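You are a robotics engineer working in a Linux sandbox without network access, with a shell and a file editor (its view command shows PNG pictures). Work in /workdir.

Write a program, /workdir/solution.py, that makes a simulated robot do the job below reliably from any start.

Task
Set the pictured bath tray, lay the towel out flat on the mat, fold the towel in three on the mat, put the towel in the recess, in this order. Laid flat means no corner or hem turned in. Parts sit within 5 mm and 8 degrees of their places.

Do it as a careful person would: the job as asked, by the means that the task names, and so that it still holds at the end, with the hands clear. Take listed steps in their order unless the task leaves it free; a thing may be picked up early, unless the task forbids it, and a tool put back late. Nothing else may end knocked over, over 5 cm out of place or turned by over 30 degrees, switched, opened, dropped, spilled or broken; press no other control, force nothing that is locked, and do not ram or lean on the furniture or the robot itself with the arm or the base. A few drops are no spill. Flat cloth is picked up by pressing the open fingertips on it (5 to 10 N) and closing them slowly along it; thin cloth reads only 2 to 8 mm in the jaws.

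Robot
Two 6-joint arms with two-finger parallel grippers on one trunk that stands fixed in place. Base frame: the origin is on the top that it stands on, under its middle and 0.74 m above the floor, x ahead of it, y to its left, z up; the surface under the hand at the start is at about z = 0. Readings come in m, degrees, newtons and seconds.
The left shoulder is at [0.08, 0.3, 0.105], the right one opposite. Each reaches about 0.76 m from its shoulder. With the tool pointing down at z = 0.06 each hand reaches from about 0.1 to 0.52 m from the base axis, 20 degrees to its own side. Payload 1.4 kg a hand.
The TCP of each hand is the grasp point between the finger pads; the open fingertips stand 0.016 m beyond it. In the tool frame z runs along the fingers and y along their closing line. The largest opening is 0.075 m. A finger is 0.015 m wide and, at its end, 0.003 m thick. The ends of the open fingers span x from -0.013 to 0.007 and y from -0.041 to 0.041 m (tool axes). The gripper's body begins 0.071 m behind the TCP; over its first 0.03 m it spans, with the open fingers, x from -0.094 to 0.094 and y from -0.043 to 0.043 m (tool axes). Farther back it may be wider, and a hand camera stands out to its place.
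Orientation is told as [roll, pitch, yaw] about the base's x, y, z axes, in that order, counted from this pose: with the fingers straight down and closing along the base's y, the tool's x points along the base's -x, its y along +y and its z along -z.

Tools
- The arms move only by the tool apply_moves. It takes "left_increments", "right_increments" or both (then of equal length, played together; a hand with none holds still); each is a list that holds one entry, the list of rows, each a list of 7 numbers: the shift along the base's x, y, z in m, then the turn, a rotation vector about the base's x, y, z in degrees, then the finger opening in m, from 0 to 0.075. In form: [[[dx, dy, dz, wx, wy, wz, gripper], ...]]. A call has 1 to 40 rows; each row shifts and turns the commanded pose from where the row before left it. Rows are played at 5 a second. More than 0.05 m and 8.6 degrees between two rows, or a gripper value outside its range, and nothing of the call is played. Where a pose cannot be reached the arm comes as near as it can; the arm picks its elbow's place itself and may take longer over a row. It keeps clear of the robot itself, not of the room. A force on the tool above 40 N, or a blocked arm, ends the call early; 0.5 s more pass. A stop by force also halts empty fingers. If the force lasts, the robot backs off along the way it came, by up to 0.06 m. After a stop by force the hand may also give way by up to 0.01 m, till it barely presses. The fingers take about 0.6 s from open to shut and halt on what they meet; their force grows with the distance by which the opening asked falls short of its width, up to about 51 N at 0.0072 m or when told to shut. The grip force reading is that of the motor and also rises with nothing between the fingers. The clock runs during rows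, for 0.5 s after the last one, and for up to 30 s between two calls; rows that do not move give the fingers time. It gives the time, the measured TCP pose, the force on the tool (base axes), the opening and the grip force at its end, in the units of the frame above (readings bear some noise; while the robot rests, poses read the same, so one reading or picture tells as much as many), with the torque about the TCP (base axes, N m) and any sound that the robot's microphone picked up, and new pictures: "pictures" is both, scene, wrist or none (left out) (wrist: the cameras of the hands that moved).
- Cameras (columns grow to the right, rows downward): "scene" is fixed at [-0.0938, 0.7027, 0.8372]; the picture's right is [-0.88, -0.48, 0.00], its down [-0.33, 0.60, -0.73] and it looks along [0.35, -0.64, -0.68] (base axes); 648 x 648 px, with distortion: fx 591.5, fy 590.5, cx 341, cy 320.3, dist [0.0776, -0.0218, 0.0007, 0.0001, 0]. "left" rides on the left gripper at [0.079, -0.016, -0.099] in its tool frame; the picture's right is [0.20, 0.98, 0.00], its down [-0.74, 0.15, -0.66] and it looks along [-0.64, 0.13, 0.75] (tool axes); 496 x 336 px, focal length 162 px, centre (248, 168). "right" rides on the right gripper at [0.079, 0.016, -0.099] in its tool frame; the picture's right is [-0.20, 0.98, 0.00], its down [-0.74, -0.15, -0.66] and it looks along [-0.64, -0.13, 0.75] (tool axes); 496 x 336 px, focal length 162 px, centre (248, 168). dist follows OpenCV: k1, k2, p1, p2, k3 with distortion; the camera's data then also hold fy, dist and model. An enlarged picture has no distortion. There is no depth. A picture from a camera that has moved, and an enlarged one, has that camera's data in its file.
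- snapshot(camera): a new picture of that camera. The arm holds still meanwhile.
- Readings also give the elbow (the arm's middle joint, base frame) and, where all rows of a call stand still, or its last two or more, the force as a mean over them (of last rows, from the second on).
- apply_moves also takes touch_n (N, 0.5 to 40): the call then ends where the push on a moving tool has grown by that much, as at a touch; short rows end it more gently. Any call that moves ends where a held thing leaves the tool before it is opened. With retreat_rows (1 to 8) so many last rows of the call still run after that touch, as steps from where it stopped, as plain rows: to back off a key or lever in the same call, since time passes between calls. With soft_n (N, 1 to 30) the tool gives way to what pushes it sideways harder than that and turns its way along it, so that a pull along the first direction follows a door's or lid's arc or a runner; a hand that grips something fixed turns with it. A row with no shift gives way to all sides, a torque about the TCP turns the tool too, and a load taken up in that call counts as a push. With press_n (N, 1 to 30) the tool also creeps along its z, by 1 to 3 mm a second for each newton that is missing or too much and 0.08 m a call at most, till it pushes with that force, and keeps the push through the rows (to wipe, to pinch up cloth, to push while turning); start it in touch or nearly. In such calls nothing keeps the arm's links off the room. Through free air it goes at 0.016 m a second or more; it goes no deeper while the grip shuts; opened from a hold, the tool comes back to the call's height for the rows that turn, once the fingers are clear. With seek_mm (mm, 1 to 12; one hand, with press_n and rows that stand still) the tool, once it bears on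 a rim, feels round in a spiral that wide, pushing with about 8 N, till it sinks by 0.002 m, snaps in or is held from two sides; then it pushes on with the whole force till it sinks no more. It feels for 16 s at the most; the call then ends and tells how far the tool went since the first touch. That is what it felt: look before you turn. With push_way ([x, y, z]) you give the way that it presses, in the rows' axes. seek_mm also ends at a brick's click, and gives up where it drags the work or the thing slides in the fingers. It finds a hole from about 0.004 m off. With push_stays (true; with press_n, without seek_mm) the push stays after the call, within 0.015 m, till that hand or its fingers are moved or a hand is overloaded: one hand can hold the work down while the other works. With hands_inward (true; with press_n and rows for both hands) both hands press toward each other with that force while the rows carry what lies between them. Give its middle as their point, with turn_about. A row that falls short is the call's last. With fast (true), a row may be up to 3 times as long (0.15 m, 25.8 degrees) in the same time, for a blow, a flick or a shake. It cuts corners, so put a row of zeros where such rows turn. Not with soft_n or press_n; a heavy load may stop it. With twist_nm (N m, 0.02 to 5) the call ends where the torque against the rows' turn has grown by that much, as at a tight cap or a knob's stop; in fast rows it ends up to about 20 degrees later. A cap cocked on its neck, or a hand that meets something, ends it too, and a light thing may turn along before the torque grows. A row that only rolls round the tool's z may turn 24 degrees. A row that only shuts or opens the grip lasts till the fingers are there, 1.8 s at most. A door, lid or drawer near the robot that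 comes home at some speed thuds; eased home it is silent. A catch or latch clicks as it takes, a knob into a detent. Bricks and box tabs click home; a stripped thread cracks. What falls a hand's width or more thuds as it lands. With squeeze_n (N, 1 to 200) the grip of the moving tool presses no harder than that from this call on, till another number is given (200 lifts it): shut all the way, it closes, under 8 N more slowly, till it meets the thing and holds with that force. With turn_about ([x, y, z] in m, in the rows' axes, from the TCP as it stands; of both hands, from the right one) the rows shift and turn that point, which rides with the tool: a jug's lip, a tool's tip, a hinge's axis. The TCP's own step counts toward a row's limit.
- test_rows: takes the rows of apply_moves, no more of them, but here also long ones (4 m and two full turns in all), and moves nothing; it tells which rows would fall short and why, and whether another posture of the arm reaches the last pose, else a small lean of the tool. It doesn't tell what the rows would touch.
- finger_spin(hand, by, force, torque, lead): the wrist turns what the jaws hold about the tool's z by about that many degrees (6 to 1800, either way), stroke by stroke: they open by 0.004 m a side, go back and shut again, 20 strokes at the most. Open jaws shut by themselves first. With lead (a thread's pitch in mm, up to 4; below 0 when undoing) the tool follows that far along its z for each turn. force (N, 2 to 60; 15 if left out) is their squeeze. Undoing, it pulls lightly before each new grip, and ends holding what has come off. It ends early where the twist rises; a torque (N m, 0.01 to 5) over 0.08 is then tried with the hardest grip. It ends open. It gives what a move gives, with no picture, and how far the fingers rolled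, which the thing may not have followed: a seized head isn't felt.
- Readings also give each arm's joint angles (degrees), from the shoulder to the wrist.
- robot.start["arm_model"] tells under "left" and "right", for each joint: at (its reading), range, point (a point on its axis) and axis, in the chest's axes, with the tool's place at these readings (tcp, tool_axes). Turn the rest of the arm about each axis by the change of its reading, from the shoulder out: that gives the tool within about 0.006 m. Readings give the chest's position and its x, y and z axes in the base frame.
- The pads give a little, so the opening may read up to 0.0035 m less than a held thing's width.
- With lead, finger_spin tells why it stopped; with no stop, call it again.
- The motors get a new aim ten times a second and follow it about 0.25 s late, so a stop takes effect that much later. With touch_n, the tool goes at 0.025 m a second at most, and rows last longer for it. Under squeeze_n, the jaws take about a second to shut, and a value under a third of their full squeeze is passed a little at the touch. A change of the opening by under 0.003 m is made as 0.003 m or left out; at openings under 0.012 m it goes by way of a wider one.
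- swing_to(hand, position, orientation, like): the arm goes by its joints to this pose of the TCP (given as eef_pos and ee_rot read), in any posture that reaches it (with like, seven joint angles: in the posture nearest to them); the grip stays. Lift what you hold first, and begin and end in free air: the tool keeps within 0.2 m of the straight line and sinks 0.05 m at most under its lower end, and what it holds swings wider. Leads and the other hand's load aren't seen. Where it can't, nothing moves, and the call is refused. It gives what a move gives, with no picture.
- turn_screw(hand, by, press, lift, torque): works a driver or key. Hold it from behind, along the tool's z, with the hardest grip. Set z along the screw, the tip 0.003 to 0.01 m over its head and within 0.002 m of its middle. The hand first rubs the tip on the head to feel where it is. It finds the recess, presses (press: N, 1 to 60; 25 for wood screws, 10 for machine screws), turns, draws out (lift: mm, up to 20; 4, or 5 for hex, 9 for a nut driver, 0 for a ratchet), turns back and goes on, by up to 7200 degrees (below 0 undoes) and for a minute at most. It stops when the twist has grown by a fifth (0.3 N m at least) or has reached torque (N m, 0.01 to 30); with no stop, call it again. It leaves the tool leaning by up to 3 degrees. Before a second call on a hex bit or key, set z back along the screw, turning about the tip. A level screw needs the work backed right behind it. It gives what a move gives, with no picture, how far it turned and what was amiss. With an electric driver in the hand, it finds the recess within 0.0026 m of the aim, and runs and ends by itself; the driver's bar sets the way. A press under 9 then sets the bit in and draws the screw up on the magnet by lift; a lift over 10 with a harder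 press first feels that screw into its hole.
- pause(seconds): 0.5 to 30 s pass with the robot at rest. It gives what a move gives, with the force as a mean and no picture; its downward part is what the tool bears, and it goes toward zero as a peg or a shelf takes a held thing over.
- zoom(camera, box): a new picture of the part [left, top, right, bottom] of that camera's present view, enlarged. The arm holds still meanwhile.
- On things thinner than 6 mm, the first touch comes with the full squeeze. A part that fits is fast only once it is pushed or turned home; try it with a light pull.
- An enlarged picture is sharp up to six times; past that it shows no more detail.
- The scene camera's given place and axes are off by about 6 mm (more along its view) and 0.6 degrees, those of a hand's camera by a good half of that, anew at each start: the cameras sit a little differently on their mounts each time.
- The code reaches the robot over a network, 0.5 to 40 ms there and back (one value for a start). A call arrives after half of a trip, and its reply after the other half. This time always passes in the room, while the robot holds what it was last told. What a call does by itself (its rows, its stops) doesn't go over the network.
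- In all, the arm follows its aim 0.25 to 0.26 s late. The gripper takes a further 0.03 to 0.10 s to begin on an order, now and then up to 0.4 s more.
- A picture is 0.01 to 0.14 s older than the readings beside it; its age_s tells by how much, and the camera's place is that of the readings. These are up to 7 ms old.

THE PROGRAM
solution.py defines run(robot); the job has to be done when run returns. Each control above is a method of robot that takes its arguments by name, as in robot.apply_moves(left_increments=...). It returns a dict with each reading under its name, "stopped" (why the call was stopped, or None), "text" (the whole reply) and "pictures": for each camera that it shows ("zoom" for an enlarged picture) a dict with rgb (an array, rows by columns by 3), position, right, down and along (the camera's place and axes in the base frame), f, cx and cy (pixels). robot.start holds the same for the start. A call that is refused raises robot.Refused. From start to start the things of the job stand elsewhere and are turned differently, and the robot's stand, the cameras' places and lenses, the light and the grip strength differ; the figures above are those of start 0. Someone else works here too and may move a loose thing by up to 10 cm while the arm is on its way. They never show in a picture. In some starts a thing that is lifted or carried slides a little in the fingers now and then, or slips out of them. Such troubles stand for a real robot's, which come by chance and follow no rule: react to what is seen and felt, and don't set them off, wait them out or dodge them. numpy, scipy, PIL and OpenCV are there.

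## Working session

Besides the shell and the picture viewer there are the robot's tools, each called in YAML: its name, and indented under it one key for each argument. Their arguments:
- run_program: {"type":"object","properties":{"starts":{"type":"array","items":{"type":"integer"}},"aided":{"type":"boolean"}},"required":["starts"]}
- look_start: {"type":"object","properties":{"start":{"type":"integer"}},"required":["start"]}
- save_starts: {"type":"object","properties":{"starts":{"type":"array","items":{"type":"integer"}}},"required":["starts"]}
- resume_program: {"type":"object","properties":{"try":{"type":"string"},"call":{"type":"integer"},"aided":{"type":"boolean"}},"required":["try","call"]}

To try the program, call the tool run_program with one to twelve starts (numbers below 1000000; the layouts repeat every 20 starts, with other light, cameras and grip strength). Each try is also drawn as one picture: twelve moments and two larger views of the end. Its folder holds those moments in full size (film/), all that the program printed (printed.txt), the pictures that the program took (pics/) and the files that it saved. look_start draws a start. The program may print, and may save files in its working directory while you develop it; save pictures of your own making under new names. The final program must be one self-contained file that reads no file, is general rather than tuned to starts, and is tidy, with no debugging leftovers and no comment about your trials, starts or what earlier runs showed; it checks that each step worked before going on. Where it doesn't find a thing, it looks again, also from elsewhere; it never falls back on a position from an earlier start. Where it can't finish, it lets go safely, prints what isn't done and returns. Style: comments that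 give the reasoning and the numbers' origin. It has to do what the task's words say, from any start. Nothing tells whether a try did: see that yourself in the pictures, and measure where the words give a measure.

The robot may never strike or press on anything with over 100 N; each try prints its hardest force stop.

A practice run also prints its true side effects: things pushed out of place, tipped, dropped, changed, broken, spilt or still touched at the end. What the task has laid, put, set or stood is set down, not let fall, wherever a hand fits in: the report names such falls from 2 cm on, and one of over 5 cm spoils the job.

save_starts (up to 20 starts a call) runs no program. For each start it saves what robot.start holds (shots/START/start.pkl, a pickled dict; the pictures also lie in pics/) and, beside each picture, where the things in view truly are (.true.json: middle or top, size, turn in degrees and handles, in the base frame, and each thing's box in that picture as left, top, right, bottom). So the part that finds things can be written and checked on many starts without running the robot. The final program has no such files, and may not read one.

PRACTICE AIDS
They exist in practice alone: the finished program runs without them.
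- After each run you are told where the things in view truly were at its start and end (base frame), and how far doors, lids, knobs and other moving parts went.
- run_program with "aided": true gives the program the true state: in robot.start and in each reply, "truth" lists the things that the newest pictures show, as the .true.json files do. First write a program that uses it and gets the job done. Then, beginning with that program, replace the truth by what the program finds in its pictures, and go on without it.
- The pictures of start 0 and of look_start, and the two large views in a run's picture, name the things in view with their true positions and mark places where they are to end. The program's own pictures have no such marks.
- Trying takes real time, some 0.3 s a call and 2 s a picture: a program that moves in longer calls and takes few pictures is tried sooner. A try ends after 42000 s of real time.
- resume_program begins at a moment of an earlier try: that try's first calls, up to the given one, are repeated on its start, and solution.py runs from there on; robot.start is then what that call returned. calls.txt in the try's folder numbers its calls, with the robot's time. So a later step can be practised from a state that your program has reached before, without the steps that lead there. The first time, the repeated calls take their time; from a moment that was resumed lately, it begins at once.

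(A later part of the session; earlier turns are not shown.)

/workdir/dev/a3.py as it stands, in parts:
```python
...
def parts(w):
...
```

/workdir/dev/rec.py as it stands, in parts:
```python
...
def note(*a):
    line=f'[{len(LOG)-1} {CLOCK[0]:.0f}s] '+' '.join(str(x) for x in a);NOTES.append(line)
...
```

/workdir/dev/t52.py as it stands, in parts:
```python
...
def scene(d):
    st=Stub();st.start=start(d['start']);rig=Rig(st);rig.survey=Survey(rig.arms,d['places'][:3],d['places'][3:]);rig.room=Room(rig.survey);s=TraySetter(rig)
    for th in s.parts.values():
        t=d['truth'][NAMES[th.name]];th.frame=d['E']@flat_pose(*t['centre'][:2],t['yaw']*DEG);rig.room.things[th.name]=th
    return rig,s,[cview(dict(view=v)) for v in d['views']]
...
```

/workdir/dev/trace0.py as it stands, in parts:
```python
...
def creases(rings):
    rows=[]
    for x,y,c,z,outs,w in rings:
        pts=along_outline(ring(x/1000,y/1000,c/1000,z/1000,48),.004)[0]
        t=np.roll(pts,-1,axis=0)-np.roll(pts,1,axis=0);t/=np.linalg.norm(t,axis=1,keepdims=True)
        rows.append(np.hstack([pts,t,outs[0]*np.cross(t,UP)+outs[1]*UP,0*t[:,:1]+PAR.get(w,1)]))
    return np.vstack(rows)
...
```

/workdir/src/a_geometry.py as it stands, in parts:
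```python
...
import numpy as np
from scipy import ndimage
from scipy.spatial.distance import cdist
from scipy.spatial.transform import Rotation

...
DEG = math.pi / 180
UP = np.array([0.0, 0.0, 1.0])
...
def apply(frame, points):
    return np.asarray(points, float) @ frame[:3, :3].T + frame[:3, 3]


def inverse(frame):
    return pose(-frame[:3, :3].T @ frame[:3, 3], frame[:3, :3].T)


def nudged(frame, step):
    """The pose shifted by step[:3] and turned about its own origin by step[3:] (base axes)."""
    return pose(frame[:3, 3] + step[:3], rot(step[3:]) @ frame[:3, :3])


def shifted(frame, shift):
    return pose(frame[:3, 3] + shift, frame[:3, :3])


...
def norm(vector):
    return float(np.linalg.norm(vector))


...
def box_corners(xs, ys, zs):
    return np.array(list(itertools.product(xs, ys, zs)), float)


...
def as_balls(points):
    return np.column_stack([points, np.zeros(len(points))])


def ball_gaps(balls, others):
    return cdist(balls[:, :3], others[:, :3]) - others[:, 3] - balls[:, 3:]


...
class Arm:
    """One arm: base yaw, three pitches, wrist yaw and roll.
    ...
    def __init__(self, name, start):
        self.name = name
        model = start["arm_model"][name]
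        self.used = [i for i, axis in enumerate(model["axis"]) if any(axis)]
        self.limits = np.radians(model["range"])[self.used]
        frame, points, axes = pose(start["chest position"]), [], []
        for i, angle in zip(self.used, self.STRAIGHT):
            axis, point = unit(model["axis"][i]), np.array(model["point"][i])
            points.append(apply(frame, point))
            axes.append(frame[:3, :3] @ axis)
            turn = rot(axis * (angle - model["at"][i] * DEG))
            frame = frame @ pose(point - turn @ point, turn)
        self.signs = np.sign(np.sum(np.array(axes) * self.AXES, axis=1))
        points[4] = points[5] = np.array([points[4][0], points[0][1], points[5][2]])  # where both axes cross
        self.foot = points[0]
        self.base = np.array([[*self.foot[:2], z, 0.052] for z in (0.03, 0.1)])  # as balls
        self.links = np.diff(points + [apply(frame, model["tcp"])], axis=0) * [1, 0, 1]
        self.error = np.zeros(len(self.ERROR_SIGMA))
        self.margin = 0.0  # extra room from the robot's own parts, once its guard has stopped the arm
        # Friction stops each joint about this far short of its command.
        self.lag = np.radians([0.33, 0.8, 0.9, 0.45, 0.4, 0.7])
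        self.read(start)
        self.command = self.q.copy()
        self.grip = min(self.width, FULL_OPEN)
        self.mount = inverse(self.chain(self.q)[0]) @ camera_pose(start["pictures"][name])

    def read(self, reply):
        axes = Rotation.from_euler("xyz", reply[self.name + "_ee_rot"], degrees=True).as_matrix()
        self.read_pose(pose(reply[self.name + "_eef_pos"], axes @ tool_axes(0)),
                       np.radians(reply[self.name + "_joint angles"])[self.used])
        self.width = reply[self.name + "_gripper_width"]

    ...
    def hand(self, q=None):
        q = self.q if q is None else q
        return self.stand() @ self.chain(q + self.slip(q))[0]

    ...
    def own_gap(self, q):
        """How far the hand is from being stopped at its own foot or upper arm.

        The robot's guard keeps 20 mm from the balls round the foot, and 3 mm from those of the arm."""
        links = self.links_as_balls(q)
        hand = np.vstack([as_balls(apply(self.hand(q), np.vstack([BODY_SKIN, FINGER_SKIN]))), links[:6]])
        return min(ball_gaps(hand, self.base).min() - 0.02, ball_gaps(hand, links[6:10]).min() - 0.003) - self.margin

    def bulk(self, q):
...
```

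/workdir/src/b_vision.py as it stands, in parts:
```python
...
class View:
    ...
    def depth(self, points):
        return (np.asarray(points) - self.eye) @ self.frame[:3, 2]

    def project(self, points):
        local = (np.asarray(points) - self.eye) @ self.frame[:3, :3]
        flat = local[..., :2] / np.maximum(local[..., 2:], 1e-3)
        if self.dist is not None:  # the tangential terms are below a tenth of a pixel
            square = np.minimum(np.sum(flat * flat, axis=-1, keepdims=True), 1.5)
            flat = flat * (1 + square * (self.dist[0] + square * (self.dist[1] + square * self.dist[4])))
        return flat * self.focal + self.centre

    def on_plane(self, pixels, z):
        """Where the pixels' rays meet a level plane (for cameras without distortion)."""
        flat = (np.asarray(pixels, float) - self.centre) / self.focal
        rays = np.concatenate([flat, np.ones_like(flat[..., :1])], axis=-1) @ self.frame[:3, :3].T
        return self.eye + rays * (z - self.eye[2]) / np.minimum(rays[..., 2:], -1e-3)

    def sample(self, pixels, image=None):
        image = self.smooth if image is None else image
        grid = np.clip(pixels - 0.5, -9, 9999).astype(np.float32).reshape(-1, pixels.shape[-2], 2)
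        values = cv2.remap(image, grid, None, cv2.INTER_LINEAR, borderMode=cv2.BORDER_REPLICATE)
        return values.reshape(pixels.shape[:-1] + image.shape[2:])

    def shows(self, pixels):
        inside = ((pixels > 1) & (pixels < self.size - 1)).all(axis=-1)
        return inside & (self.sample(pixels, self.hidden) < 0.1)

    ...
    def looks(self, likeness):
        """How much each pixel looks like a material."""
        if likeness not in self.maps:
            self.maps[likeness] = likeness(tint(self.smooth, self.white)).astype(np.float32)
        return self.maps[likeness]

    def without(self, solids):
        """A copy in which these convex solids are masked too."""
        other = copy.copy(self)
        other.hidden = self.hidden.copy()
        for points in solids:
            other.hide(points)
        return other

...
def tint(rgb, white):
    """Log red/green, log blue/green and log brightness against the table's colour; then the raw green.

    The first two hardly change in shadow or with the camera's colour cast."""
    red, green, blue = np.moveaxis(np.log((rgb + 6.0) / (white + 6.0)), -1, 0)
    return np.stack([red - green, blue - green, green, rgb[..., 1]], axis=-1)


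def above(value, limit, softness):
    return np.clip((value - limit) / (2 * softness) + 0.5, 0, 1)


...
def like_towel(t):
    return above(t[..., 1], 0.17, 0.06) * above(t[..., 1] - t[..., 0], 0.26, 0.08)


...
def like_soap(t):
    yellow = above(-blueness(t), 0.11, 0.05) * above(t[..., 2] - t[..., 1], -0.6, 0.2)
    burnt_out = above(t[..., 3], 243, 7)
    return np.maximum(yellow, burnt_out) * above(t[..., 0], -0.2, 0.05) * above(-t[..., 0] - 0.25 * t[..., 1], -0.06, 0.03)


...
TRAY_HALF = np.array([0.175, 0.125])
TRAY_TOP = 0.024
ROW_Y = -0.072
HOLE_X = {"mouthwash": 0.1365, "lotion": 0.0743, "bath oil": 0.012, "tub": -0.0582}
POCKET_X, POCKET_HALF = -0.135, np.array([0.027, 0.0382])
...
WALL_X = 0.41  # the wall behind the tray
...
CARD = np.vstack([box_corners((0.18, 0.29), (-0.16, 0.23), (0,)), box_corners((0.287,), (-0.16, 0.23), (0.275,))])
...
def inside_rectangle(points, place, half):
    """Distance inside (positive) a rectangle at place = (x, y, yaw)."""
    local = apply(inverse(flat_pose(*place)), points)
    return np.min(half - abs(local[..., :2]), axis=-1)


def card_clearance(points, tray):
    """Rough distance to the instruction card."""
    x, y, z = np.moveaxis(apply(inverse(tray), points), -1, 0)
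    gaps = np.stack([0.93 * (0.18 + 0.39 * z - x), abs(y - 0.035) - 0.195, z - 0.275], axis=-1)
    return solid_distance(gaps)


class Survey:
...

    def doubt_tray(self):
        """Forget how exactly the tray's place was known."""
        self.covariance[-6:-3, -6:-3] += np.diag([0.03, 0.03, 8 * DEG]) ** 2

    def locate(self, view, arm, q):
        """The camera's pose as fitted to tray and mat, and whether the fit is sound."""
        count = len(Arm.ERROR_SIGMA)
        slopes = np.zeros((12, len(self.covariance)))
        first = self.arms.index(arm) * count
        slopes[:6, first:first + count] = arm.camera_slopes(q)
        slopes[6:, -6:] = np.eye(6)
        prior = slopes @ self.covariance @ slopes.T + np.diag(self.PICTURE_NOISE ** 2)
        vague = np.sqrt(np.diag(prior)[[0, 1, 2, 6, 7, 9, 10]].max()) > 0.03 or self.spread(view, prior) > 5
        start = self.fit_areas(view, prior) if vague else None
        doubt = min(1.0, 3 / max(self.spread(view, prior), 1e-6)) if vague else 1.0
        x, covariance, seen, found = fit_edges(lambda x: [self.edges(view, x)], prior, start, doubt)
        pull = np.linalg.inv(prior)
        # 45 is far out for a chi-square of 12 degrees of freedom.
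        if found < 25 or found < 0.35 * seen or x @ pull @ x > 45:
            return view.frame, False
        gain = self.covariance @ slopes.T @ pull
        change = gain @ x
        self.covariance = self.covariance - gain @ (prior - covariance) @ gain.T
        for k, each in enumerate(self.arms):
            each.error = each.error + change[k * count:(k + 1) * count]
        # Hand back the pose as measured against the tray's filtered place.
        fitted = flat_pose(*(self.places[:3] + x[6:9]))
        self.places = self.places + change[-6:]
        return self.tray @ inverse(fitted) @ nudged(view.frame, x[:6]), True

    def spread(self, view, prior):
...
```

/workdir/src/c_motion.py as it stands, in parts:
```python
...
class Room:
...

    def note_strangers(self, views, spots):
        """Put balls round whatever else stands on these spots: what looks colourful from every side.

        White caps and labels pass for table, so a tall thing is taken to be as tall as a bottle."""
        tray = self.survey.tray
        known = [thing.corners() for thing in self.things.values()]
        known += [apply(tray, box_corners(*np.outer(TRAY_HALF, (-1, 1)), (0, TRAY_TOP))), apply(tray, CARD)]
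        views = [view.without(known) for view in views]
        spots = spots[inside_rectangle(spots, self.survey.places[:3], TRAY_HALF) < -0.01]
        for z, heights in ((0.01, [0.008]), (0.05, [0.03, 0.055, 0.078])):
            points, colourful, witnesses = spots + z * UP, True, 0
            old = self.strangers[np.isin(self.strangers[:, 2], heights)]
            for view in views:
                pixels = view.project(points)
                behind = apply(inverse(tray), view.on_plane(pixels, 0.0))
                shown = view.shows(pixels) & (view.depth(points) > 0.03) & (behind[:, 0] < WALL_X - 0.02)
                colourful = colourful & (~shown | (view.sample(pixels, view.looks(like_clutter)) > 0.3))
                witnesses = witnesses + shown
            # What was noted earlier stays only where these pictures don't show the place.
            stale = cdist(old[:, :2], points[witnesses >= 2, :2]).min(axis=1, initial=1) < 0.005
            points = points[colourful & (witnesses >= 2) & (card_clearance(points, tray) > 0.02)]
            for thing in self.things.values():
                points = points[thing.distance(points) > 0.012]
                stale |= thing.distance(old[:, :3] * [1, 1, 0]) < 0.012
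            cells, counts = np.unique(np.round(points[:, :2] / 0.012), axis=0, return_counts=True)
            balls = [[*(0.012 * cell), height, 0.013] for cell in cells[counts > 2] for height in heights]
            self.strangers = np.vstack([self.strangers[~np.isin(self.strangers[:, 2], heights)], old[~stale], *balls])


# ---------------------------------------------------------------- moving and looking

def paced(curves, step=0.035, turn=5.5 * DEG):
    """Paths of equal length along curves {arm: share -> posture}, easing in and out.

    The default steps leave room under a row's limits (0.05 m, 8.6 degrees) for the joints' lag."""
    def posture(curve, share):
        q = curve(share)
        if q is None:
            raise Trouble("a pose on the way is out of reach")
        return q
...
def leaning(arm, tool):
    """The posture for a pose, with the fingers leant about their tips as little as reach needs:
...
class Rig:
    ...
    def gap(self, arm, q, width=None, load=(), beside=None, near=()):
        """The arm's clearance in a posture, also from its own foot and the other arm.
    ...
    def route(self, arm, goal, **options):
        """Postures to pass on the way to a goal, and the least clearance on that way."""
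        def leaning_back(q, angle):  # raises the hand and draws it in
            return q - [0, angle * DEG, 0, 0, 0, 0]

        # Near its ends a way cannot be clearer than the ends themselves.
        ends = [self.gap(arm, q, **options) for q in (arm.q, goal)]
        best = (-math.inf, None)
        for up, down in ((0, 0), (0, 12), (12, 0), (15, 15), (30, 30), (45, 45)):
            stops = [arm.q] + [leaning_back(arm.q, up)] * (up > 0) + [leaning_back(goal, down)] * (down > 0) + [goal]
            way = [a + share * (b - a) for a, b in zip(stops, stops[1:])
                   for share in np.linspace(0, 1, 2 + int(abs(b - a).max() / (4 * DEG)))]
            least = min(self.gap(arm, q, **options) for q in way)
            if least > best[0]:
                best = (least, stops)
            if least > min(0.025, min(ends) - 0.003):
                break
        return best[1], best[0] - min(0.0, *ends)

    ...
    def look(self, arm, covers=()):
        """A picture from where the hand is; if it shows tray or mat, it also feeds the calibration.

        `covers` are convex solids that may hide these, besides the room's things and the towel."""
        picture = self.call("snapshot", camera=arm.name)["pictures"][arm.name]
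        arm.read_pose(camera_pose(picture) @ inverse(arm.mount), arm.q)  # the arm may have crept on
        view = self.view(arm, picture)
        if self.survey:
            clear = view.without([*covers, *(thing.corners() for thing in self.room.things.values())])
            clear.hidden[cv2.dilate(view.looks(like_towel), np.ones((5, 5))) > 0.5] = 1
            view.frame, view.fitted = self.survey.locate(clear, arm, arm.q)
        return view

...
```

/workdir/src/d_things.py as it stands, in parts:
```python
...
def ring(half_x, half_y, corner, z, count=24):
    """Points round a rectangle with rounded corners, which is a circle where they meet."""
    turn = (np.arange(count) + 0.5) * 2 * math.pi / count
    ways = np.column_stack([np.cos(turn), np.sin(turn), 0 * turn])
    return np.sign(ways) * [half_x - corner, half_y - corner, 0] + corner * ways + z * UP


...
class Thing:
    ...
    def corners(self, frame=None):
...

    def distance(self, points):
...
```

```bash
cd /workdir; cat dev/trace0.py; cat dev/rec.py; cat dev/e8.py; cat dev/e7.py; cat src/g_main.py; cat dev/build.py; cat dev/t52.py
```

```text
from lib import *
from scipy.optimize import differential_evolution
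PAR=dict(g0=.015,sig=1.0,wide=4,blur=1.5,pop=40,it=40,strategy='randtobest1bin',prior=.002)
def crease_map(view):
    logs=cv2.GaussianBlur(np.log(view.rgb.astype(np.float32)+12),(0,0),PAR['sig'])
    down,right=np.gradient(logs,axis=(0,1))
    z=np.stack([(right*right-down*down).mean(axis=2),2*(right*down).mean(axis=2)],axis=-1)
    z=z/(np.linalg.norm(z,axis=2,keepdims=True)+PAR['g0']**2)
    z=cv2.GaussianBlur(z,(0,0),PAR['blur'])-PAR.get('sub',.7)*cv2.GaussianBlur(z,(0,0),PAR['wide'])
    return z*(view.hidden<.1)[...,None]
def creases(rings):
    rows=[]
    for x,y,c,z,outs,w in rings:
        pts=along_outline(ring(x/1000,y/1000,c/1000,z/1000,48),.004)[0]
        t=np.roll(pts,-1,axis=0)-np.roll(pts,1,axis=0);t/=np.linalg.norm(t,axis=1,keepdims=True)
        rows.append(np.hstack([pts,t,outs[0]*np.cross(t,UP)+outs[1]*UP,0*t[:,:1]+PAR.get(w,1)]))
    return np.vstack(rows)
RINGS={'dish':[(35.7,24.7,7.3,17.4,(0,1),''),(31.5,21.45,2,18,(0,1),''),(29.8,19.75,.5,16,(-1,1),''),(29.8,19.75,.5,11.3,(-1,-.15),'floor'),(36,25,7.5,0,(1,0),'foot')],
       'lid':[(20.3,20.3,20.3,17.6,(0,1),''),(20.4,20.4,20.4,0,(1,0),'foot')],
       'soap':[(26.8,17,4.5,20.1,(0,1),''),(27,17,5,.6,(1,0),'foot')]}
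def trace(th,frame,view,sigma,axes=None,C=None):
    axes=np.eye(3) if axes is None else axes
    C=creases(RINGS[th.name]) if C is None else C
    mid=apply(frame,th.height/2*UP);P=apply(frame,C[:,:3])-mid;T=C[:,3:6]@frame[:3,:3].T;N=C[:,6:9]@frame[:3,:3].T
    n=outward(view,P+mid,T);ang=np.column_stack([n[:,0]**2-n[:,1]**2,2*n[:,0]*n[:,1]])*C[:,9:];Z=crease_map(view)
    def cost(x):
        x=x.reshape(6,-1);steps=(x.T*sigma);turns=Rotation.from_rotvec(steps[:,3:]@axes.T).as_matrix().transpose(0,2,1)
        pts=P@turns+(mid+steps[:,:3]@axes.T)[:,None]
        facing=np.sum((N@turns)*(view.eye-pts),axis=2)>0
        ev=np.sum(view.sample(view.project(pts),Z)*ang,axis=2)
        return PAR['prior']*np.sum(x*x,axis=0)-(ev*facing).mean(axis=1)
    r=differential_evolution(cost,[(-3,3)]*6,strategy=PAR['strategy'],maxiter=PAR['it'],popsize=PAR['pop'],recombination=.9,seed=0,polish=False,vectorized=True,updating='deferred',tol=0,init=np.random.default_rng(0).normal(size=(6*PAR['pop'],6)))
    s=r.x*sigma
    return nudged(frame@pose(th.height/2*UP),np.r_[axes@s[:3],axes@s[3:]])@pose(-th.height/2*UP),-r.fun
def cases(name):
    L=dishes(name) if name!='lid' else closes(['lid']);th={t.name:t for t in tray_parts()}[name];rng=np.random.default_rng(1);last=None
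    for i,d in enumerate(L):
        t=d['truth'][name];f=true_frame(d,th)
        if last is not None and t==last: continue
        last=t
        held=abs(d['width']-2*th.half[1])<.004 and norm(tips_of(d['hand'])-apply(f,th.height/2*UP))<.03
        if d['width']<.01: continue
        if held: axes=d['hand'][:3,:3][:,[0,2,1]];sigma=np.array([.003,.003,.0015,1.5*DEG,1.5*DEG,(12 if name=='lid' else 6)*DEG]);kind='held'
        elif t['centre'][2]<.012: axes=np.eye(3);sigma=np.array([.004,.004,.001,.003,.003,5*DEG]);kind='table'
        else: axes=np.eye(3);sigma=np.array([.003,.003,.002,(10 if name=='lid' else 4)*DEG,(10 if name=='lid' else 4)*DEG,3*DEG]);kind='set'
        s=np.clip(rng.normal(size=6),-2,2)*sigma*.7
        f0=nudged(f@pose(th.height/2*UP),np.r_[axes@s[:3],axes@s[3:]])@pose(-th.height/2*UP)
        yield i,d,th,f,f0,sigma,axes,kind
def report(name,fn,show=0,step=1):
    R=[];ims=[];t0=time.time()
    for i,d,th,f,f0,sigma,axes,kind in list(cases(name))[::step]:
        v=cview(d);g,sc=fn(th,f0,v,sigma,axes,kind)
        e=(apply(g,th.height/2*UP)-apply(f,th.height/2*UP))*1000;dt=math.acos(min(1,g[2,2]))/DEG-d['truth'][name]['tilt']
        R.append((i,['held','table','set'].index(kind),*e,dt,sc,d['fitted']))
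        if show and (norm(e)>show or abs(dt)>1.5*show):
            im=(255*(v.rgb[...,::-1]/255)**.7).astype(np.uint8).copy()
            for u in v.project(apply(g,creases(RINGS[name])[:,:3])): cv2.circle(im,(int(u[0]),int(u[1])),1,(0,0,255),-1)
            ims.append(label(im,f"{i} s{d['run'][9:]}:{d['k']} {kind} e{e.round()} dt{dt:.0f} t{d['truth'][name]['tilt']} sc{sc:.2f} {d['fitted']}"))
    R=np.array(R)
    for k,kind in enumerate(['held','table','set']):
        r=R[(R[:,1]==k)&(R[:,7]>0)]
        if len(r): print(kind,len(r),'med',np.median(r[:,2:6],axis=0).round(1),'p90',np.percentile(abs(r[:,2:6]),90,axis=0).round(1),'bad',int(((np.linalg.norm(r[:,2:5],axis=1)>3.5)|(abs(r[:,5])>4)).sum()),'score',np.percentile(r[:,6],[0,10,50]).round(2))
    print('time',(time.time()-t0)/len(R))
    if ims: tile(ims[:16],4)
    return R
if __name__=='__main__':
    print('old');report('dish',lambda th,f,v,s,a,k:th.fit(f,[v],s,a),0,2)
    print('new');report('dish',lambda th,f,v,s,a,k:trace(th,f,v,s,a),3.5)
# ---------------- dev harness
import pickle,time,traceback
np.set_printoptions(precision=3,suppress=True,linewidth=170)
LOG=[];TRUTH={};NOTES=[];T0=time.time();CLOCK=[0.0]
class Rec:
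    def __init__(s,r):
        s.r=r;s.start=r.start;s.Refused=r.Refused;s.n=0
        s.keep('start',{},r.start)
    def keep(s,name,kw,rep):
        for t in rep.get('truth') or []: TRUTH[t['name']]=dict(t,seen=len(LOG))
        CLOCK[0]=rep.get('time_s',CLOCK[0])
        d={k:v for k,v in rep.items() if k!='pictures'}
        d['pictures']={c:dict(p,rgb=cv2.imencode('.png',np.asarray(p['rgb'])[...,::-1])[1].tobytes()) for c,p in (rep.get('pictures') or {}).items()}
        LOG.append((name,kw,d,time.time()-T0))
    def __getattr__(s,name):
        def call(**kw):
            rep=getattr(s.r,name)(**kw);s.keep(name,kw,rep);return rep
        return call
def note(*a):
    line=f'[{len(LOG)-1} {CLOCK[0]:.0f}s] '+' '.join(str(x) for x in a);NOTES.append(line)
def save_log(extra=None):
    pickle.dump(dict(log=LOG,extra=extra),open('log.pkl','wb'));open('notes.txt','w').write('\n'.join(NOTES)+'\n')
def layout(robot):
    p=np.r_[robot.start['left_eef_pos'],robot.start['right_eef_pos'],robot.start['pictures']['scene']['position']]
    return int(np.argmin(np.abs(np.array(KEYS)-p).sum(axis=1)))
NAMES={'mouthwash':'mouthwash bottle','lotion':'lotion bottle','bath oil':'bath oil bottle','tub':'cotton bud tub','lid':'tub lid','dish':'soap dish','soap':'soap bar'}
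def to_survey(rig):
    rec=TRUTH['recess'];return rig.survey.tray@inverse(flat_pose(rec['top'][0],rec['top'][1],(rec['yaw']+90)*DEG)@pose([0,-RECESS_Y,0]))
def err(rig,thing,frame):
    t=TRUTH.get(NAMES[thing.name])
    if not t or 'recess' not in TRUTH: return '?'
    e=(apply(frame,thing.height/2*UP)-apply(to_survey(rig),t['centre']))*1000
    return f"err({e[0]:.0f},{e[1]:.0f},{e[2]:.0f}) tilt {math.acos(min(1,frame[2,2]))/DEG:.0f}/{t['tilt']}"+('' if thing.round else f" yaw {wrap(heading(frame[:3,0])-heading(to_survey(rig)[:3,0])-t['yaw']*DEG,math.pi)/DEG:.0f}")+(f" old{len(LOG)-1-t['seen']}" if len(LOG)-1-t['seen']>2 else '')
SPREAD=dict(rounds=10,area=.968,short=.018,slack=1.)
FOLD=dict(off=.008,less=.025,z=.013,tolerances=(.012,.016))
CARRY=dict(inset=.012,opening=.045,slope=12,z=.012)
def towel_truth(rig):
    t=TRUTH.get('towel')
    if not t or 'recess' not in TRUTH: return ''
    return f"| open {t['lies_open']} top {t['top_z']} "+' '.join('(%.0f,%.0f,%.0f)'%tuple(c*1000) for c in apply(to_survey(rig),t['own_corners']))
def state(rig,t):
    r=LOG[-1][2]
    note(t,*[f"{a.name[0]}: tip{(tips_of(a.hand())*1000).round()} F{r.get(a.name+'_ft_force')} w{a.width}" for a in rig.arms if a.grip<.07 and a.grip!=AJAR])
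def peek(rig,tag):
    p=rig.robot.start['pictures']['scene'];v=View(p,camera_pose(p));c=sum(tips_of(a.hand()) for a in rig.arms)/2;c[2]/=2
    u=v.project(c);h=min(324,max(54,.24*p['f']/v.depth(c)));u=np.clip(u,h,648-h)
    rig.robot.zoom(camera='scene',box=[int(u[0]-h),int(u[1]-h),int(u[0]+h),int(u[1]+h)]);note('PEEK',tag)
    if tag in('folded','opened','lifted'):
        a=rig.right;rig.look_closer(a,View(rig.robot.start['pictures'][a.name],a.camera()),tips_of(a.hand())+.06*BALL)
job=run
def run(robot):
    lay=layout(robot);robot=Rec(robot);note(lay)
    FOLD.update(off=[.004,.008,.012][lay%3])
    CARRY.update(slope=[12,20,0,12][lay%4])
    try: job(robot)
    except Exception: note(traceback.format_exc());print(traceback.format_exc()[-200:])
    print(round(CLOCK[0]))
    save_log()
def run(robot):
    lay=layout(robot);robot=Rec(robot);note(lay)
    FOLD.update(off=[.004,.008,.012][lay%3])
    CARRY.update(slope=[12,20,0,12][lay%4])
    try:
        rig=Rig(robot);find_workplace(rig)
        calibrate_over(rig, rig.right, rig.survey.tray, (-0.14, 0.15), (-0.09, 0.1))
        calibrate_over(rig, rig.left, rig.survey.mat, (-0.18, 0.19), (-0.25, 0))
        TowelHandler(rig).work();print('done')
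    except Exception: note(traceback.format_exc());print(traceback.format_exc()[-100:])
    print(round(CLOCK[0]))
    save_log()


# ---------------------------------------------------------------- the job

def attempt(step, *arguments, tries=1):
    """Run a step, again if it fails, and tell whether it was done. A useless picture can also break a fit."""
    for _ in range(tries):
        try:
            step(*arguments)
            return True
        except (Trouble, ValueError, cv2.error) as trouble:
            print(f"Trouble: {trouble}.")
            note('FAILED', traceback.format_exc() if not isinstance(trouble, Trouble) else trouble)
    return False


def calibrate_over(rig, arm, frame, x_range, y_range):
    """Calibrate an arm over a patch of tray or mat, with the other one out of the way."""
    rig.travel(rig.other(arm), np.radians(REST[rig.other(arm).name]))
    calibrate(rig, arm, apply(frame, table_grid(x_range, y_range, 0.09).reshape(-1, 3)))


def set_tray(setter):
    """Put the parts in, in the card's order, till a look over the tray shows them all in place."""
    for _ in range(3):
        attempt(setter.review)
        missing = setter.missing()
        if not missing:
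            return
        for thing in missing:
            if not attempt(setter.put, thing):
                setter.free_hand()


def run(robot):
    rig = Rig(robot)
    if not attempt(find_workplace, rig, tries=2):
        print("Not done: anything, as tray and mat were not found.")
        return
    setter, handler = TraySetter(rig), TowelHandler(rig)
    attempt(calibrate_over, rig, setter.arm, rig.survey.tray, (-0.14, 0.15), (-0.09, 0.1), tries=2)
    set_tray(setter)
    note('TRAY DONE', setter.placed)
    attempt(calibrate_over, rig, rig.other(setter.arm), rig.survey.mat, (-0.18, 0.19), (-0.25, 0), tries=2)
    towel_done = attempt(handler.work)
    handler.let_go()
    note('TOWEL DONE', towel_done)
    attempt(rig.travel, rig.left, np.radians(REST["left"]))
    set_tray(setter)  # the hands have passed close by the parts since
    for arm in rig.arms:
        attempt(rig.travel, arm, np.radians(REST[arm.name]))
    undone = [f"the {thing.name} is not in its place" for thing in setter.missing()]
    undone += [] if towel_done else ["the towel does not lie folded in the recess"]
    print("Not done: " + "; ".join(undone) + "." if undone else "The tray is set and the folded towel lies in its recess.")
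import sys,glob,pickle,numpy as np
src=''.join(open(f).read() for f in sorted(glob.glob('/workdir/src/*.py'))).rstrip()+'\n'
if len(sys.argv)>1:
    K=[]
    for i in range(20):
        s=pickle.load(open(f'/workdir/shots/{i}/start.pkl','rb'));K.append(np.r_[s['left_eef_pos'],s['right_eef_pos'],s['pictures']['scene']['position']].round(3).tolist())
    src+=f'KEYS={K}\n'+open('/workdir/dev/rec.py').read()+''.join(open(f).read() for f in sys.argv[1:])
open('/workdir/solution.py','w').write(src);compile(src,'s','exec');print(len(src.split('\n')),'lines')
from lib import *
D=pickle.load(open('stock.pkl','rb'))
def scene(d):
    st=Stub();st.start=start(d['start']);rig=Rig(st);rig.survey=Survey(rig.arms,d['places'][:3],d['places'][3:]);rig.room=Room(rig.survey);s=TraySetter(rig)
    for th in s.parts.values():
        t=d['truth'][NAMES[th.name]];th.frame=d['E']@flat_pose(*t['centre'][:2],t['yaw']*DEG);rig.room.things[th.name]=th
    return rig,s,[cview(dict(view=v)) for v in d['views']]
if __name__=='__main__':
    ims=[]
    for d in D:
        rig,s,V=scene(d);rig.room.note_strangers(V,s.spots(wide=True));S=rig.room.strangers
        sh=[apply(d['E'],t['centre']) for t in d['all'] if 'shampoo' in t['name'] and t['tilt']<20][0];near=np.linalg.norm(S[:,:2]-sh[:2],axis=1)<.03
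        rim=sh+ring(.0135,.0135,.0135,.039,8);print(d['run'],len(S),'tall near',(S[near,2]>.07).sum(),'tall else',(S[~near,2]>.07).sum(),'uncovered %.3f'%ball_gaps(as_balls(rim),S).min(axis=1).max())
        if len(ims)<12:
            for v in V:
                im=v.rgb[...,::-1].copy()
                for b in S:
                    if v.depth(b[:3])>.03: u=v.project(b[:3]);cv2.circle(im,(int(u[0]),int(u[1])),1,(0,0,255) if b[2]>.02 else (255,0,0),-1)
                ims.append(label(im,d['run']))
    tile(ims,3)
    print([(t['name'][:12],t['size'],np.round(t['centre'],2).tolist()) for t in D[0]['all'] if 'centre' in t and t['centre'][1]<-.58])
```

```bash
cd /workdir; cp -r src dev/src_012; cat > dev/p1.py <<'EOF'
import re
def sub(f,a,b,n=1):
    s=open('/workdir/src/'+f).read();assert s.count(a)>=1,(f,a[:60]);assert n==0 or s.count(a)==n,(f,a[:60],s.count(a));open('/workdir/src/'+f,'w').write(s.replace(a,b))
def cut(f,a,z,b):
    """replace from the start of a up to the start of z"""
    s=open('/workdir/src/'+f).read();i=s.index(a);j=s.index(z,i) if z else len(s);open('/workdir/src/'+f,'w').write(s[:i]+b+s[j:])
EOF
cat > /tmp/e1.py <<'EOF'
import sys;sys.path.insert(0,'/workdir/dev')
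from p1 import *
A='a_geometry.py'
sub(A,"from scipy import ndimage\n","from scipy import ndimage\nfrom scipy.optimize import differential_evolution\n")
sub(A,"""0.052] for z in (0.03, 0.1)])  # as balls
""","""0.052] for z in (0.03, 0.1)])  # as balls
        self.plate = np.array([[self.foot[0], self.foot[1] + y, 0.025, 0.053] for y in (-0.075, 0.075)])
""")
sub(A,"np.radians([0.33, 0.8, 0.9, 0.45, 0.4, 0.7])","np.radians([0.28, 0.68, 0.83, 0.5, 0.38, 0.6])")
sub(A,"""        return min(ball_gaps(hand, self.base).min() - 0.02, ball_gaps(hand, links[6:10]).min() - 0.003) - self.margin
""","""        to_foot = ball_gaps(hand, np.vstack([self.base, self.plate])).min()
        return min(to_foot - 0.02, ball_gaps(hand, links[6:10]).min() - 0.003) - self.margin
""")
B='b_vision.py'
sub(B,'"mouthwash": 0.1365','"mouthwash": 0.1357')
sub(B,'''    def without(self, solids):''','''    def creases(self):
        """A map of thin edges, however faint, as vectors at twice the angle of their normals.

        Subtracting a blurred copy takes out broad shading, which runs one way over many pixels."""
        logs = cv2.GaussianBlur(np.log(self.rgb.astype(np.float32) + 12), (0, 0), 1.0)
        down, right = np.gradient(logs, axis=(0, 1))
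        ways = np.stack([(right * right - down * down).mean(axis=2), 2 * (right * down).mean(axis=2)], axis=-1)
        ways /= np.linalg.norm(ways, axis=2, keepdims=True) + 0.015 ** 2  # grain makes slopes of about 0.015
        ways = cv2.GaussianBlur(ways, (0, 0), 1.5) - 0.7 * cv2.GaussianBlur(ways, (0, 0), 4)
        return ways * (self.hidden < 0.1)[..., None]

    def without(self, solids):''')
sub(B,'''against the table's colour; then the raw green.
''','''against the table's colour; then the raw colour.
''')
sub(B,"""    return np.stack([red - green, blue - green, green, rgb[..., 1]], axis=-1)""","""    return np.concatenate([np.stack([red - green, blue - green, green], axis=-1), rgb], axis=-1)""")
sub(B,"burnt_out = above(t[..., 3], 243, 7)","burnt_out = above(t[..., 4], 243, 7)")
sub(B,"""    return above(t[..., 1], 0.17, 0.06) * above(t[..., 1] - t[..., 0], 0.26, 0.08)
""","""    burnt_out = above(t[..., 5], 243, 5) * above(t[..., 5] - t[..., 3], 18, 6)
    return np.maximum(above(t[..., 1], 0.17, 0.06) * above(t[..., 1] - t[..., 0], 0.26, 0.08), burnt_out)
""")
cut(B,"    def doubt_tray(self):","        count = len(Arm.ERROR_SIGMA)",'''    def locate(self, view, arm, q):
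        """The camera's pose as fitted to tray and mat, and whether the fit is sound."""
        frame, seen = self.update(view, arm, q, self.covariance, 0.35)
        if frame is None and seen > 100:  # the tray may have been moved; only a very good fit proves that
            loose = self.covariance.copy()
            loose[-6:-3, -6:-3] += np.diag([0.03, 0.03, 8 * DEG]) ** 2
            frame, _ = self.update(view, arm, q, loose, 0.6)
            note('tray loose', seen, frame is not None, self.places[:3])
        return view.frame if frame is None else frame, frame is not None

    def update(self, view, arm, q, known, least_share):
        """One step of the filter from the covariance `known`, unless too few of the edges are found.

        Returns the camera's pose or None, and the number of edge samples in view."""
''')
sub(B,"prior = slopes @ self.covariance @ slopes.T","prior = slopes @ known @ slopes.T")
sub(B,"slopes = np.zeros((12, len(self.covariance)))","slopes = np.zeros((12, len(known)))")
sub(B,"""        if found < 25 or found < 0.35 * seen or x @ pull @ x > 45:
            return view.frame, False
        gain = self.covariance @ slopes.T @ pull""","""        if found < least_share * max(seen, 70) or x @ pull @ x > 45:
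            return None, seen
        gain = known @ slopes.T @ pull""")
sub(B,"self.covariance = self.covariance - gain","self.covariance = known - gain")
sub(B,"nudged(view.frame, x[:6]), True\n","nudged(view.frame, x[:6]), seen\n")
C='c_motion.py'
cut(C,"    def note_strangers(","\n\n# ---------------------------------------------------------------- moving",'''    def note_strangers(self, views, spots):
        """Put balls round whatever else stands on these spots: what looks colourful from every side.

        White caps and labels pass for table, so such a thing counts as tall as a bottle
        unless two pictures show bare table through the air above it."""
        tray = self.survey.tray
        known = [thing.corners() for thing in self.things.values()]
        known += [apply(tray, box_corners(*np.outer(TRAY_HALF, (-1, 1)), (0, TRAY_TOP))), apply(tray, CARD)]
        local = apply(inverse(tray), spots)
        free = (inside_rectangle(spots, self.survey.places[:3], TRAY_HALF) < -0.01) & (local[:, 1] < 0)
        spots = spots[free & (card_clearance(spots, tray) > 0.03)]
        points = spots + np.multiply.outer([0.01, 0.055], UP)[:, None]
        witnesses, plain = 0, 0
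        for view in (view.without(known) for view in views):
            pixels = view.project(points)
            behind = apply(inverse(tray), view.on_plane(pixels, 0.0))
            shown = view.shows(pixels) & (view.depth(points) > 0.03) & (behind[..., 0] < WALL_X - 0.02)
            colourful = cv2.dilate(view.looks(like_clutter) * (view.hidden < 0.1), np.ones((STR['d'], STR['d'])))
            witnesses, plain = witnesses + shown, plain + (shown & (view.sample(pixels, colourful) < 0.3))
        # What was noted earlier stays only where these pictures don't show the place.
        seen = witnesses[0] >= 2
        stale = cdist(self.strangers[:, :2], spots[seen, :2]).min(axis=1, initial=1) < 0.005
        taken = seen & (plain[0] == 0)
        for thing in self.things.values():
            taken &= thing.distance(points[0]) > 0.012
            stale |= thing.distance(self.strangers[:, :3] * [1, 1, 0]) < 0.012
        self.strangers = self.strangers[~stale]
        for chosen, heights in ((taken, [0.008]), (taken & (plain[1] < 2), [0.03, 0.055, 0.078])):
            cells, counts = np.unique(np.round(spots[chosen, :2] / 0.012), axis=0, return_counts=True)
            balls = [[*(0.012 * cell), height, 0.013] for cell in cells[counts > STR['n']] for height in heights]
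            self.strangers = np.vstack([self.strangers, *balls])

    def follow_tray(self, before):
        """What stands on the tray goes with it."""
        change = self.survey.tray @ inverse(before)
        for thing in self.things.values():
            if (abs(apply(inverse(before), thing.middle)[:2]) < TRAY_HALF).all():
                thing.frame = change @ thing.frame
''')
sub(C,"""            view.frame, view.fitted = self.survey.locate(clear, arm, arm.q)
""","""            before = self.survey.tray
            view.frame, view.fitted = self.survey.locate(clear, arm, arm.q)
            self.room.follow_tray(before)
""")
cut(C,"        def leaning_back(q, angle):","            way = [a + share",'''        def raised(q, lift, angle):  # leaning the upper arm back raises the hand and draws it in
            return leaning(arm, shifted(arm.hand(q), lift * UP)) if lift else q - [0, angle * DEG, 0, 0, 0, 0]

        # Near its ends a way cannot be clearer than the ends themselves.
        ends = [self.gap(arm, q, **options) for q in (arm.q, goal)]
        best = (-math.inf, None)
        for lift, up, down in ((0, 0, 0), (0, 0, 12), (0, 12, 0), (0, 15, 15), (0.06, 1, 1), (0, 30, 30),
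                               (0.12, 1, 1), (0, 45, 45)):
            vias = [raised(q, lift, angle) for q, angle in ((arm.q, up), (goal, down)) if angle]
            stops = [arm.q, *(q for q in vias if q is not None), goal]
''')
EOF
python3 /tmp/e1.py; sed -n 1,30p dev/lib.py | cut -c1-220; grep -n "t\[\.\.\., 3\]\|doubt_tray\|\[:, 3\]" src/f_towel.py src/d_things.py src/e_tray.py
```

```text
import sys,glob,json,pickle,os,time
import numpy as np,cv2
for _f in sorted(glob.glob('/workdir/src/*.py')): exec(compile(open(_f).read(),_f,'exec'))
np.set_printoptions(precision=3,suppress=True,linewidth=170)
def start(i): return pickle.load(open(f'/workdir/shots/{i}/start.pkl','rb'))
def truth0(i):
    T={}
    for c in ['scene','left','right']:
        for t in json.load(open(f'/workdir/shots/{i}/pics/000_{c}.true.json'))['things']: T[t['name']]=t
    return T
def loadpic(path):
    c=json.load(open(path+'.json'));c['rgb']=cv2.imread(path+'.png')[...,::-1].copy();return c
def dots(view,pts,k=2,col=(255,0,0),im=None):
    if im is None: im=cv2.resize(view.rgb[...,::-1],None,fx=k,fy=k,interpolation=cv2.INTER_CUBIC)
    for u,v in np.clip(pts,-99,9999)*k: cv2.circle(im,(int(u),int(v)),1,col,-1)
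    return im
def tile(ims,cols,out='/workdir/v/s.png'):
    h=max(i.shape[0] for i in ims);w=max(i.shape[1] for i in ims);rows=-(-len(ims)//cols);c=np.zeros((rows*h,cols*w,3),np.uint8)
    for k,i in enumerate(ims): c[k//cols*h:k//cols*h+i.shape[0],k%cols*w:k%cols*w+i.shape[1]]=i
    cv2.imwrite(out,c)
def label(im,t):
    im=np.ascontiguousarray(im);cv2.putText(im,t,(3,13),0,.45,(0,0,0),3);cv2.putText(im,t,(3,13),0,.45,(0,255,255),1);return im
def load(run):
    d=pickle.load(open(f'/workdir/runs/{run}/log.pkl' if not run.endswith('pkl') else run,'rb'))
    return d['log'],d['extra']
def unpack(rep):
    rep=dict(rep);rep['pictures']={c:dict(p,rgb=cv2.imdecode(np.frombuffer(p['rgb'],np.uint8),1)[...,::-1].copy()) for c,p in rep['pictures'].items()};return rep
class Stub:
    def snapshot(s,camera): return s.rep
    def zoom(s,**k): return s.rep
```

```bash
cd /workdir/dev; cat > t53.py <<'EOF'
from t52 import *
import lib
for d_,n in ((1,2),(3,2),(5,2),(7,2),(5,3),(7,3)):
    lib.STR=dict(d=d_,n=n);R=[]
    for d in D:
        rig,s,V=scene(d);rig.room.note_strangers(V,s.spots(wide=True));S=rig.room.strangers
        sh=[apply(d['E'],t['centre']) for t in d['all'] if 'shampoo' in t['name'] and t['tilt']<20][0];near=np.linalg.norm(S[:,:2]-sh[:2],axis=1)<.03
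        rim=sh+ring(.0135,.0135,.0135,.039,8);T=S[~near&(S[:,2]>.07)]
        R.append((len(S),(S[near,2]>.07).sum(),len(T),1000*ball_gaps(as_balls(rim),S).min(axis=1).max(),1000*min([1]+[th.distance(T[:,:3]*[1,1,0]).min() for th in s.parts.values() if len(T)])))
    print(d_,n);print(np.array(R).round().astype(int).T)
EOF
python3 t53.py
```

```text
1 2
[[121  56  40  42  72 122  52 114  53  31  72  49  59  71  83  75  56  62]
 [  1   0   0   0   0   0   0   0   1   0   0   0   1   1   0   0   0   0]
 [ 23   8   6   8  11  25   8  23   9   5  13   8  10  12  15  14   7   8]
 [ 10  61  60  40  82  65  57  64   7  81  71  72   9  14  47  50  83  45]
 [123  77  75 106 145  47  50  44  74  90 124  76  59  63  87  37 196  76]]
3 2
[[165 118  51  65 154 173 131 200  95  57 114  63  99 136 163 147 111 112]
 [  2   2   0   0   2   1   1   1   1   1   1   0   1   2   1   2   3   2]
 [ 32  19   9  13  25  36  23  40  18  11  21  11  21  28  32  28  15  16]
 [  3   5  52  40  11   6  12   4   7  10   3  72   9   8   6   4   3   3]
 [ 49  64  75  88  57  40  39  44  70  86  58  76  59  63  87  37  93  76]]
5 2
[[285 153  76 105 228 259 204 291 157  94 171  92 170 230 222 210 193 199]
 [  4   2   2   3   5   5   2   7   4   5   2   2   4   4   4   4   5   5]
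 [ 59  25  14  19  38  52  39  57  29  15  32  17  35  46  43  41  31  32]
 [ -4   5   6   6   0   1   3  -4  -1  -3   3   2  -4   0  -2  -2   0  -4]
 [ 42  26  39  88  35  36  39  43  70  76  58  76  42  25  87  36  38  76]]
7 2
[[394 234 107 156 283 344 301 369 182 133 246 153 237 346 267 332 257 278]
 [  6   8   4   6   5   8   5   8   5   9   7   5   6   5   7   6   7   8]
 [ 82  38  20  28  50  69  61  76  34  19  47  28  47  73  50  69  44  49]
 [ -4  -5  -6  -4   0  -4   0  -6  -3  -8  -5  -1  -5   0  -4  -2  -5  -6]
 [ 42  26  39  88  24  29  38  43  70  74  58  76  42  25  87  36  38  76]]
5 3
[[223 122  57  80 194 219 166 232 130  74 130  71 133 200 183 169 148 152]
 [  3   1   0   0   3   4   2   1   2   4   1   1   4   3   2   3   4   4]
 [ 45  19  11  16  32  43  30  48  24  12  24  12  26  40  35  31  21  23]
 [ -3  15  47  40   1   1   3   4   5  -3   3   6  -4   0   6  -2   0  -1]
 [ 42  26  40  88  35  40  39  44  70  76  58  76  49  53  87  36  38  76]]
7 3
[[317 205  84 123 266 275 227 326 156 114 183 115 207 282 228 281 216 235]
 [  4   6   3   3   5   6   4   7   3   8   3   2   5   4   5   5   6   6]
 [ 65  33  15  22  47  54  42  66  29  16  35  22  41  58  42  58  35  41]
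 [ -4  -4   0   0   0  -4   0  -6  -1  -4   1   2  -5   0  -2  -2  -5  -5]
 [ 42  26  39  88  24  36  39  44  70  76  58  76  42  51  87  36  38  76]]
```

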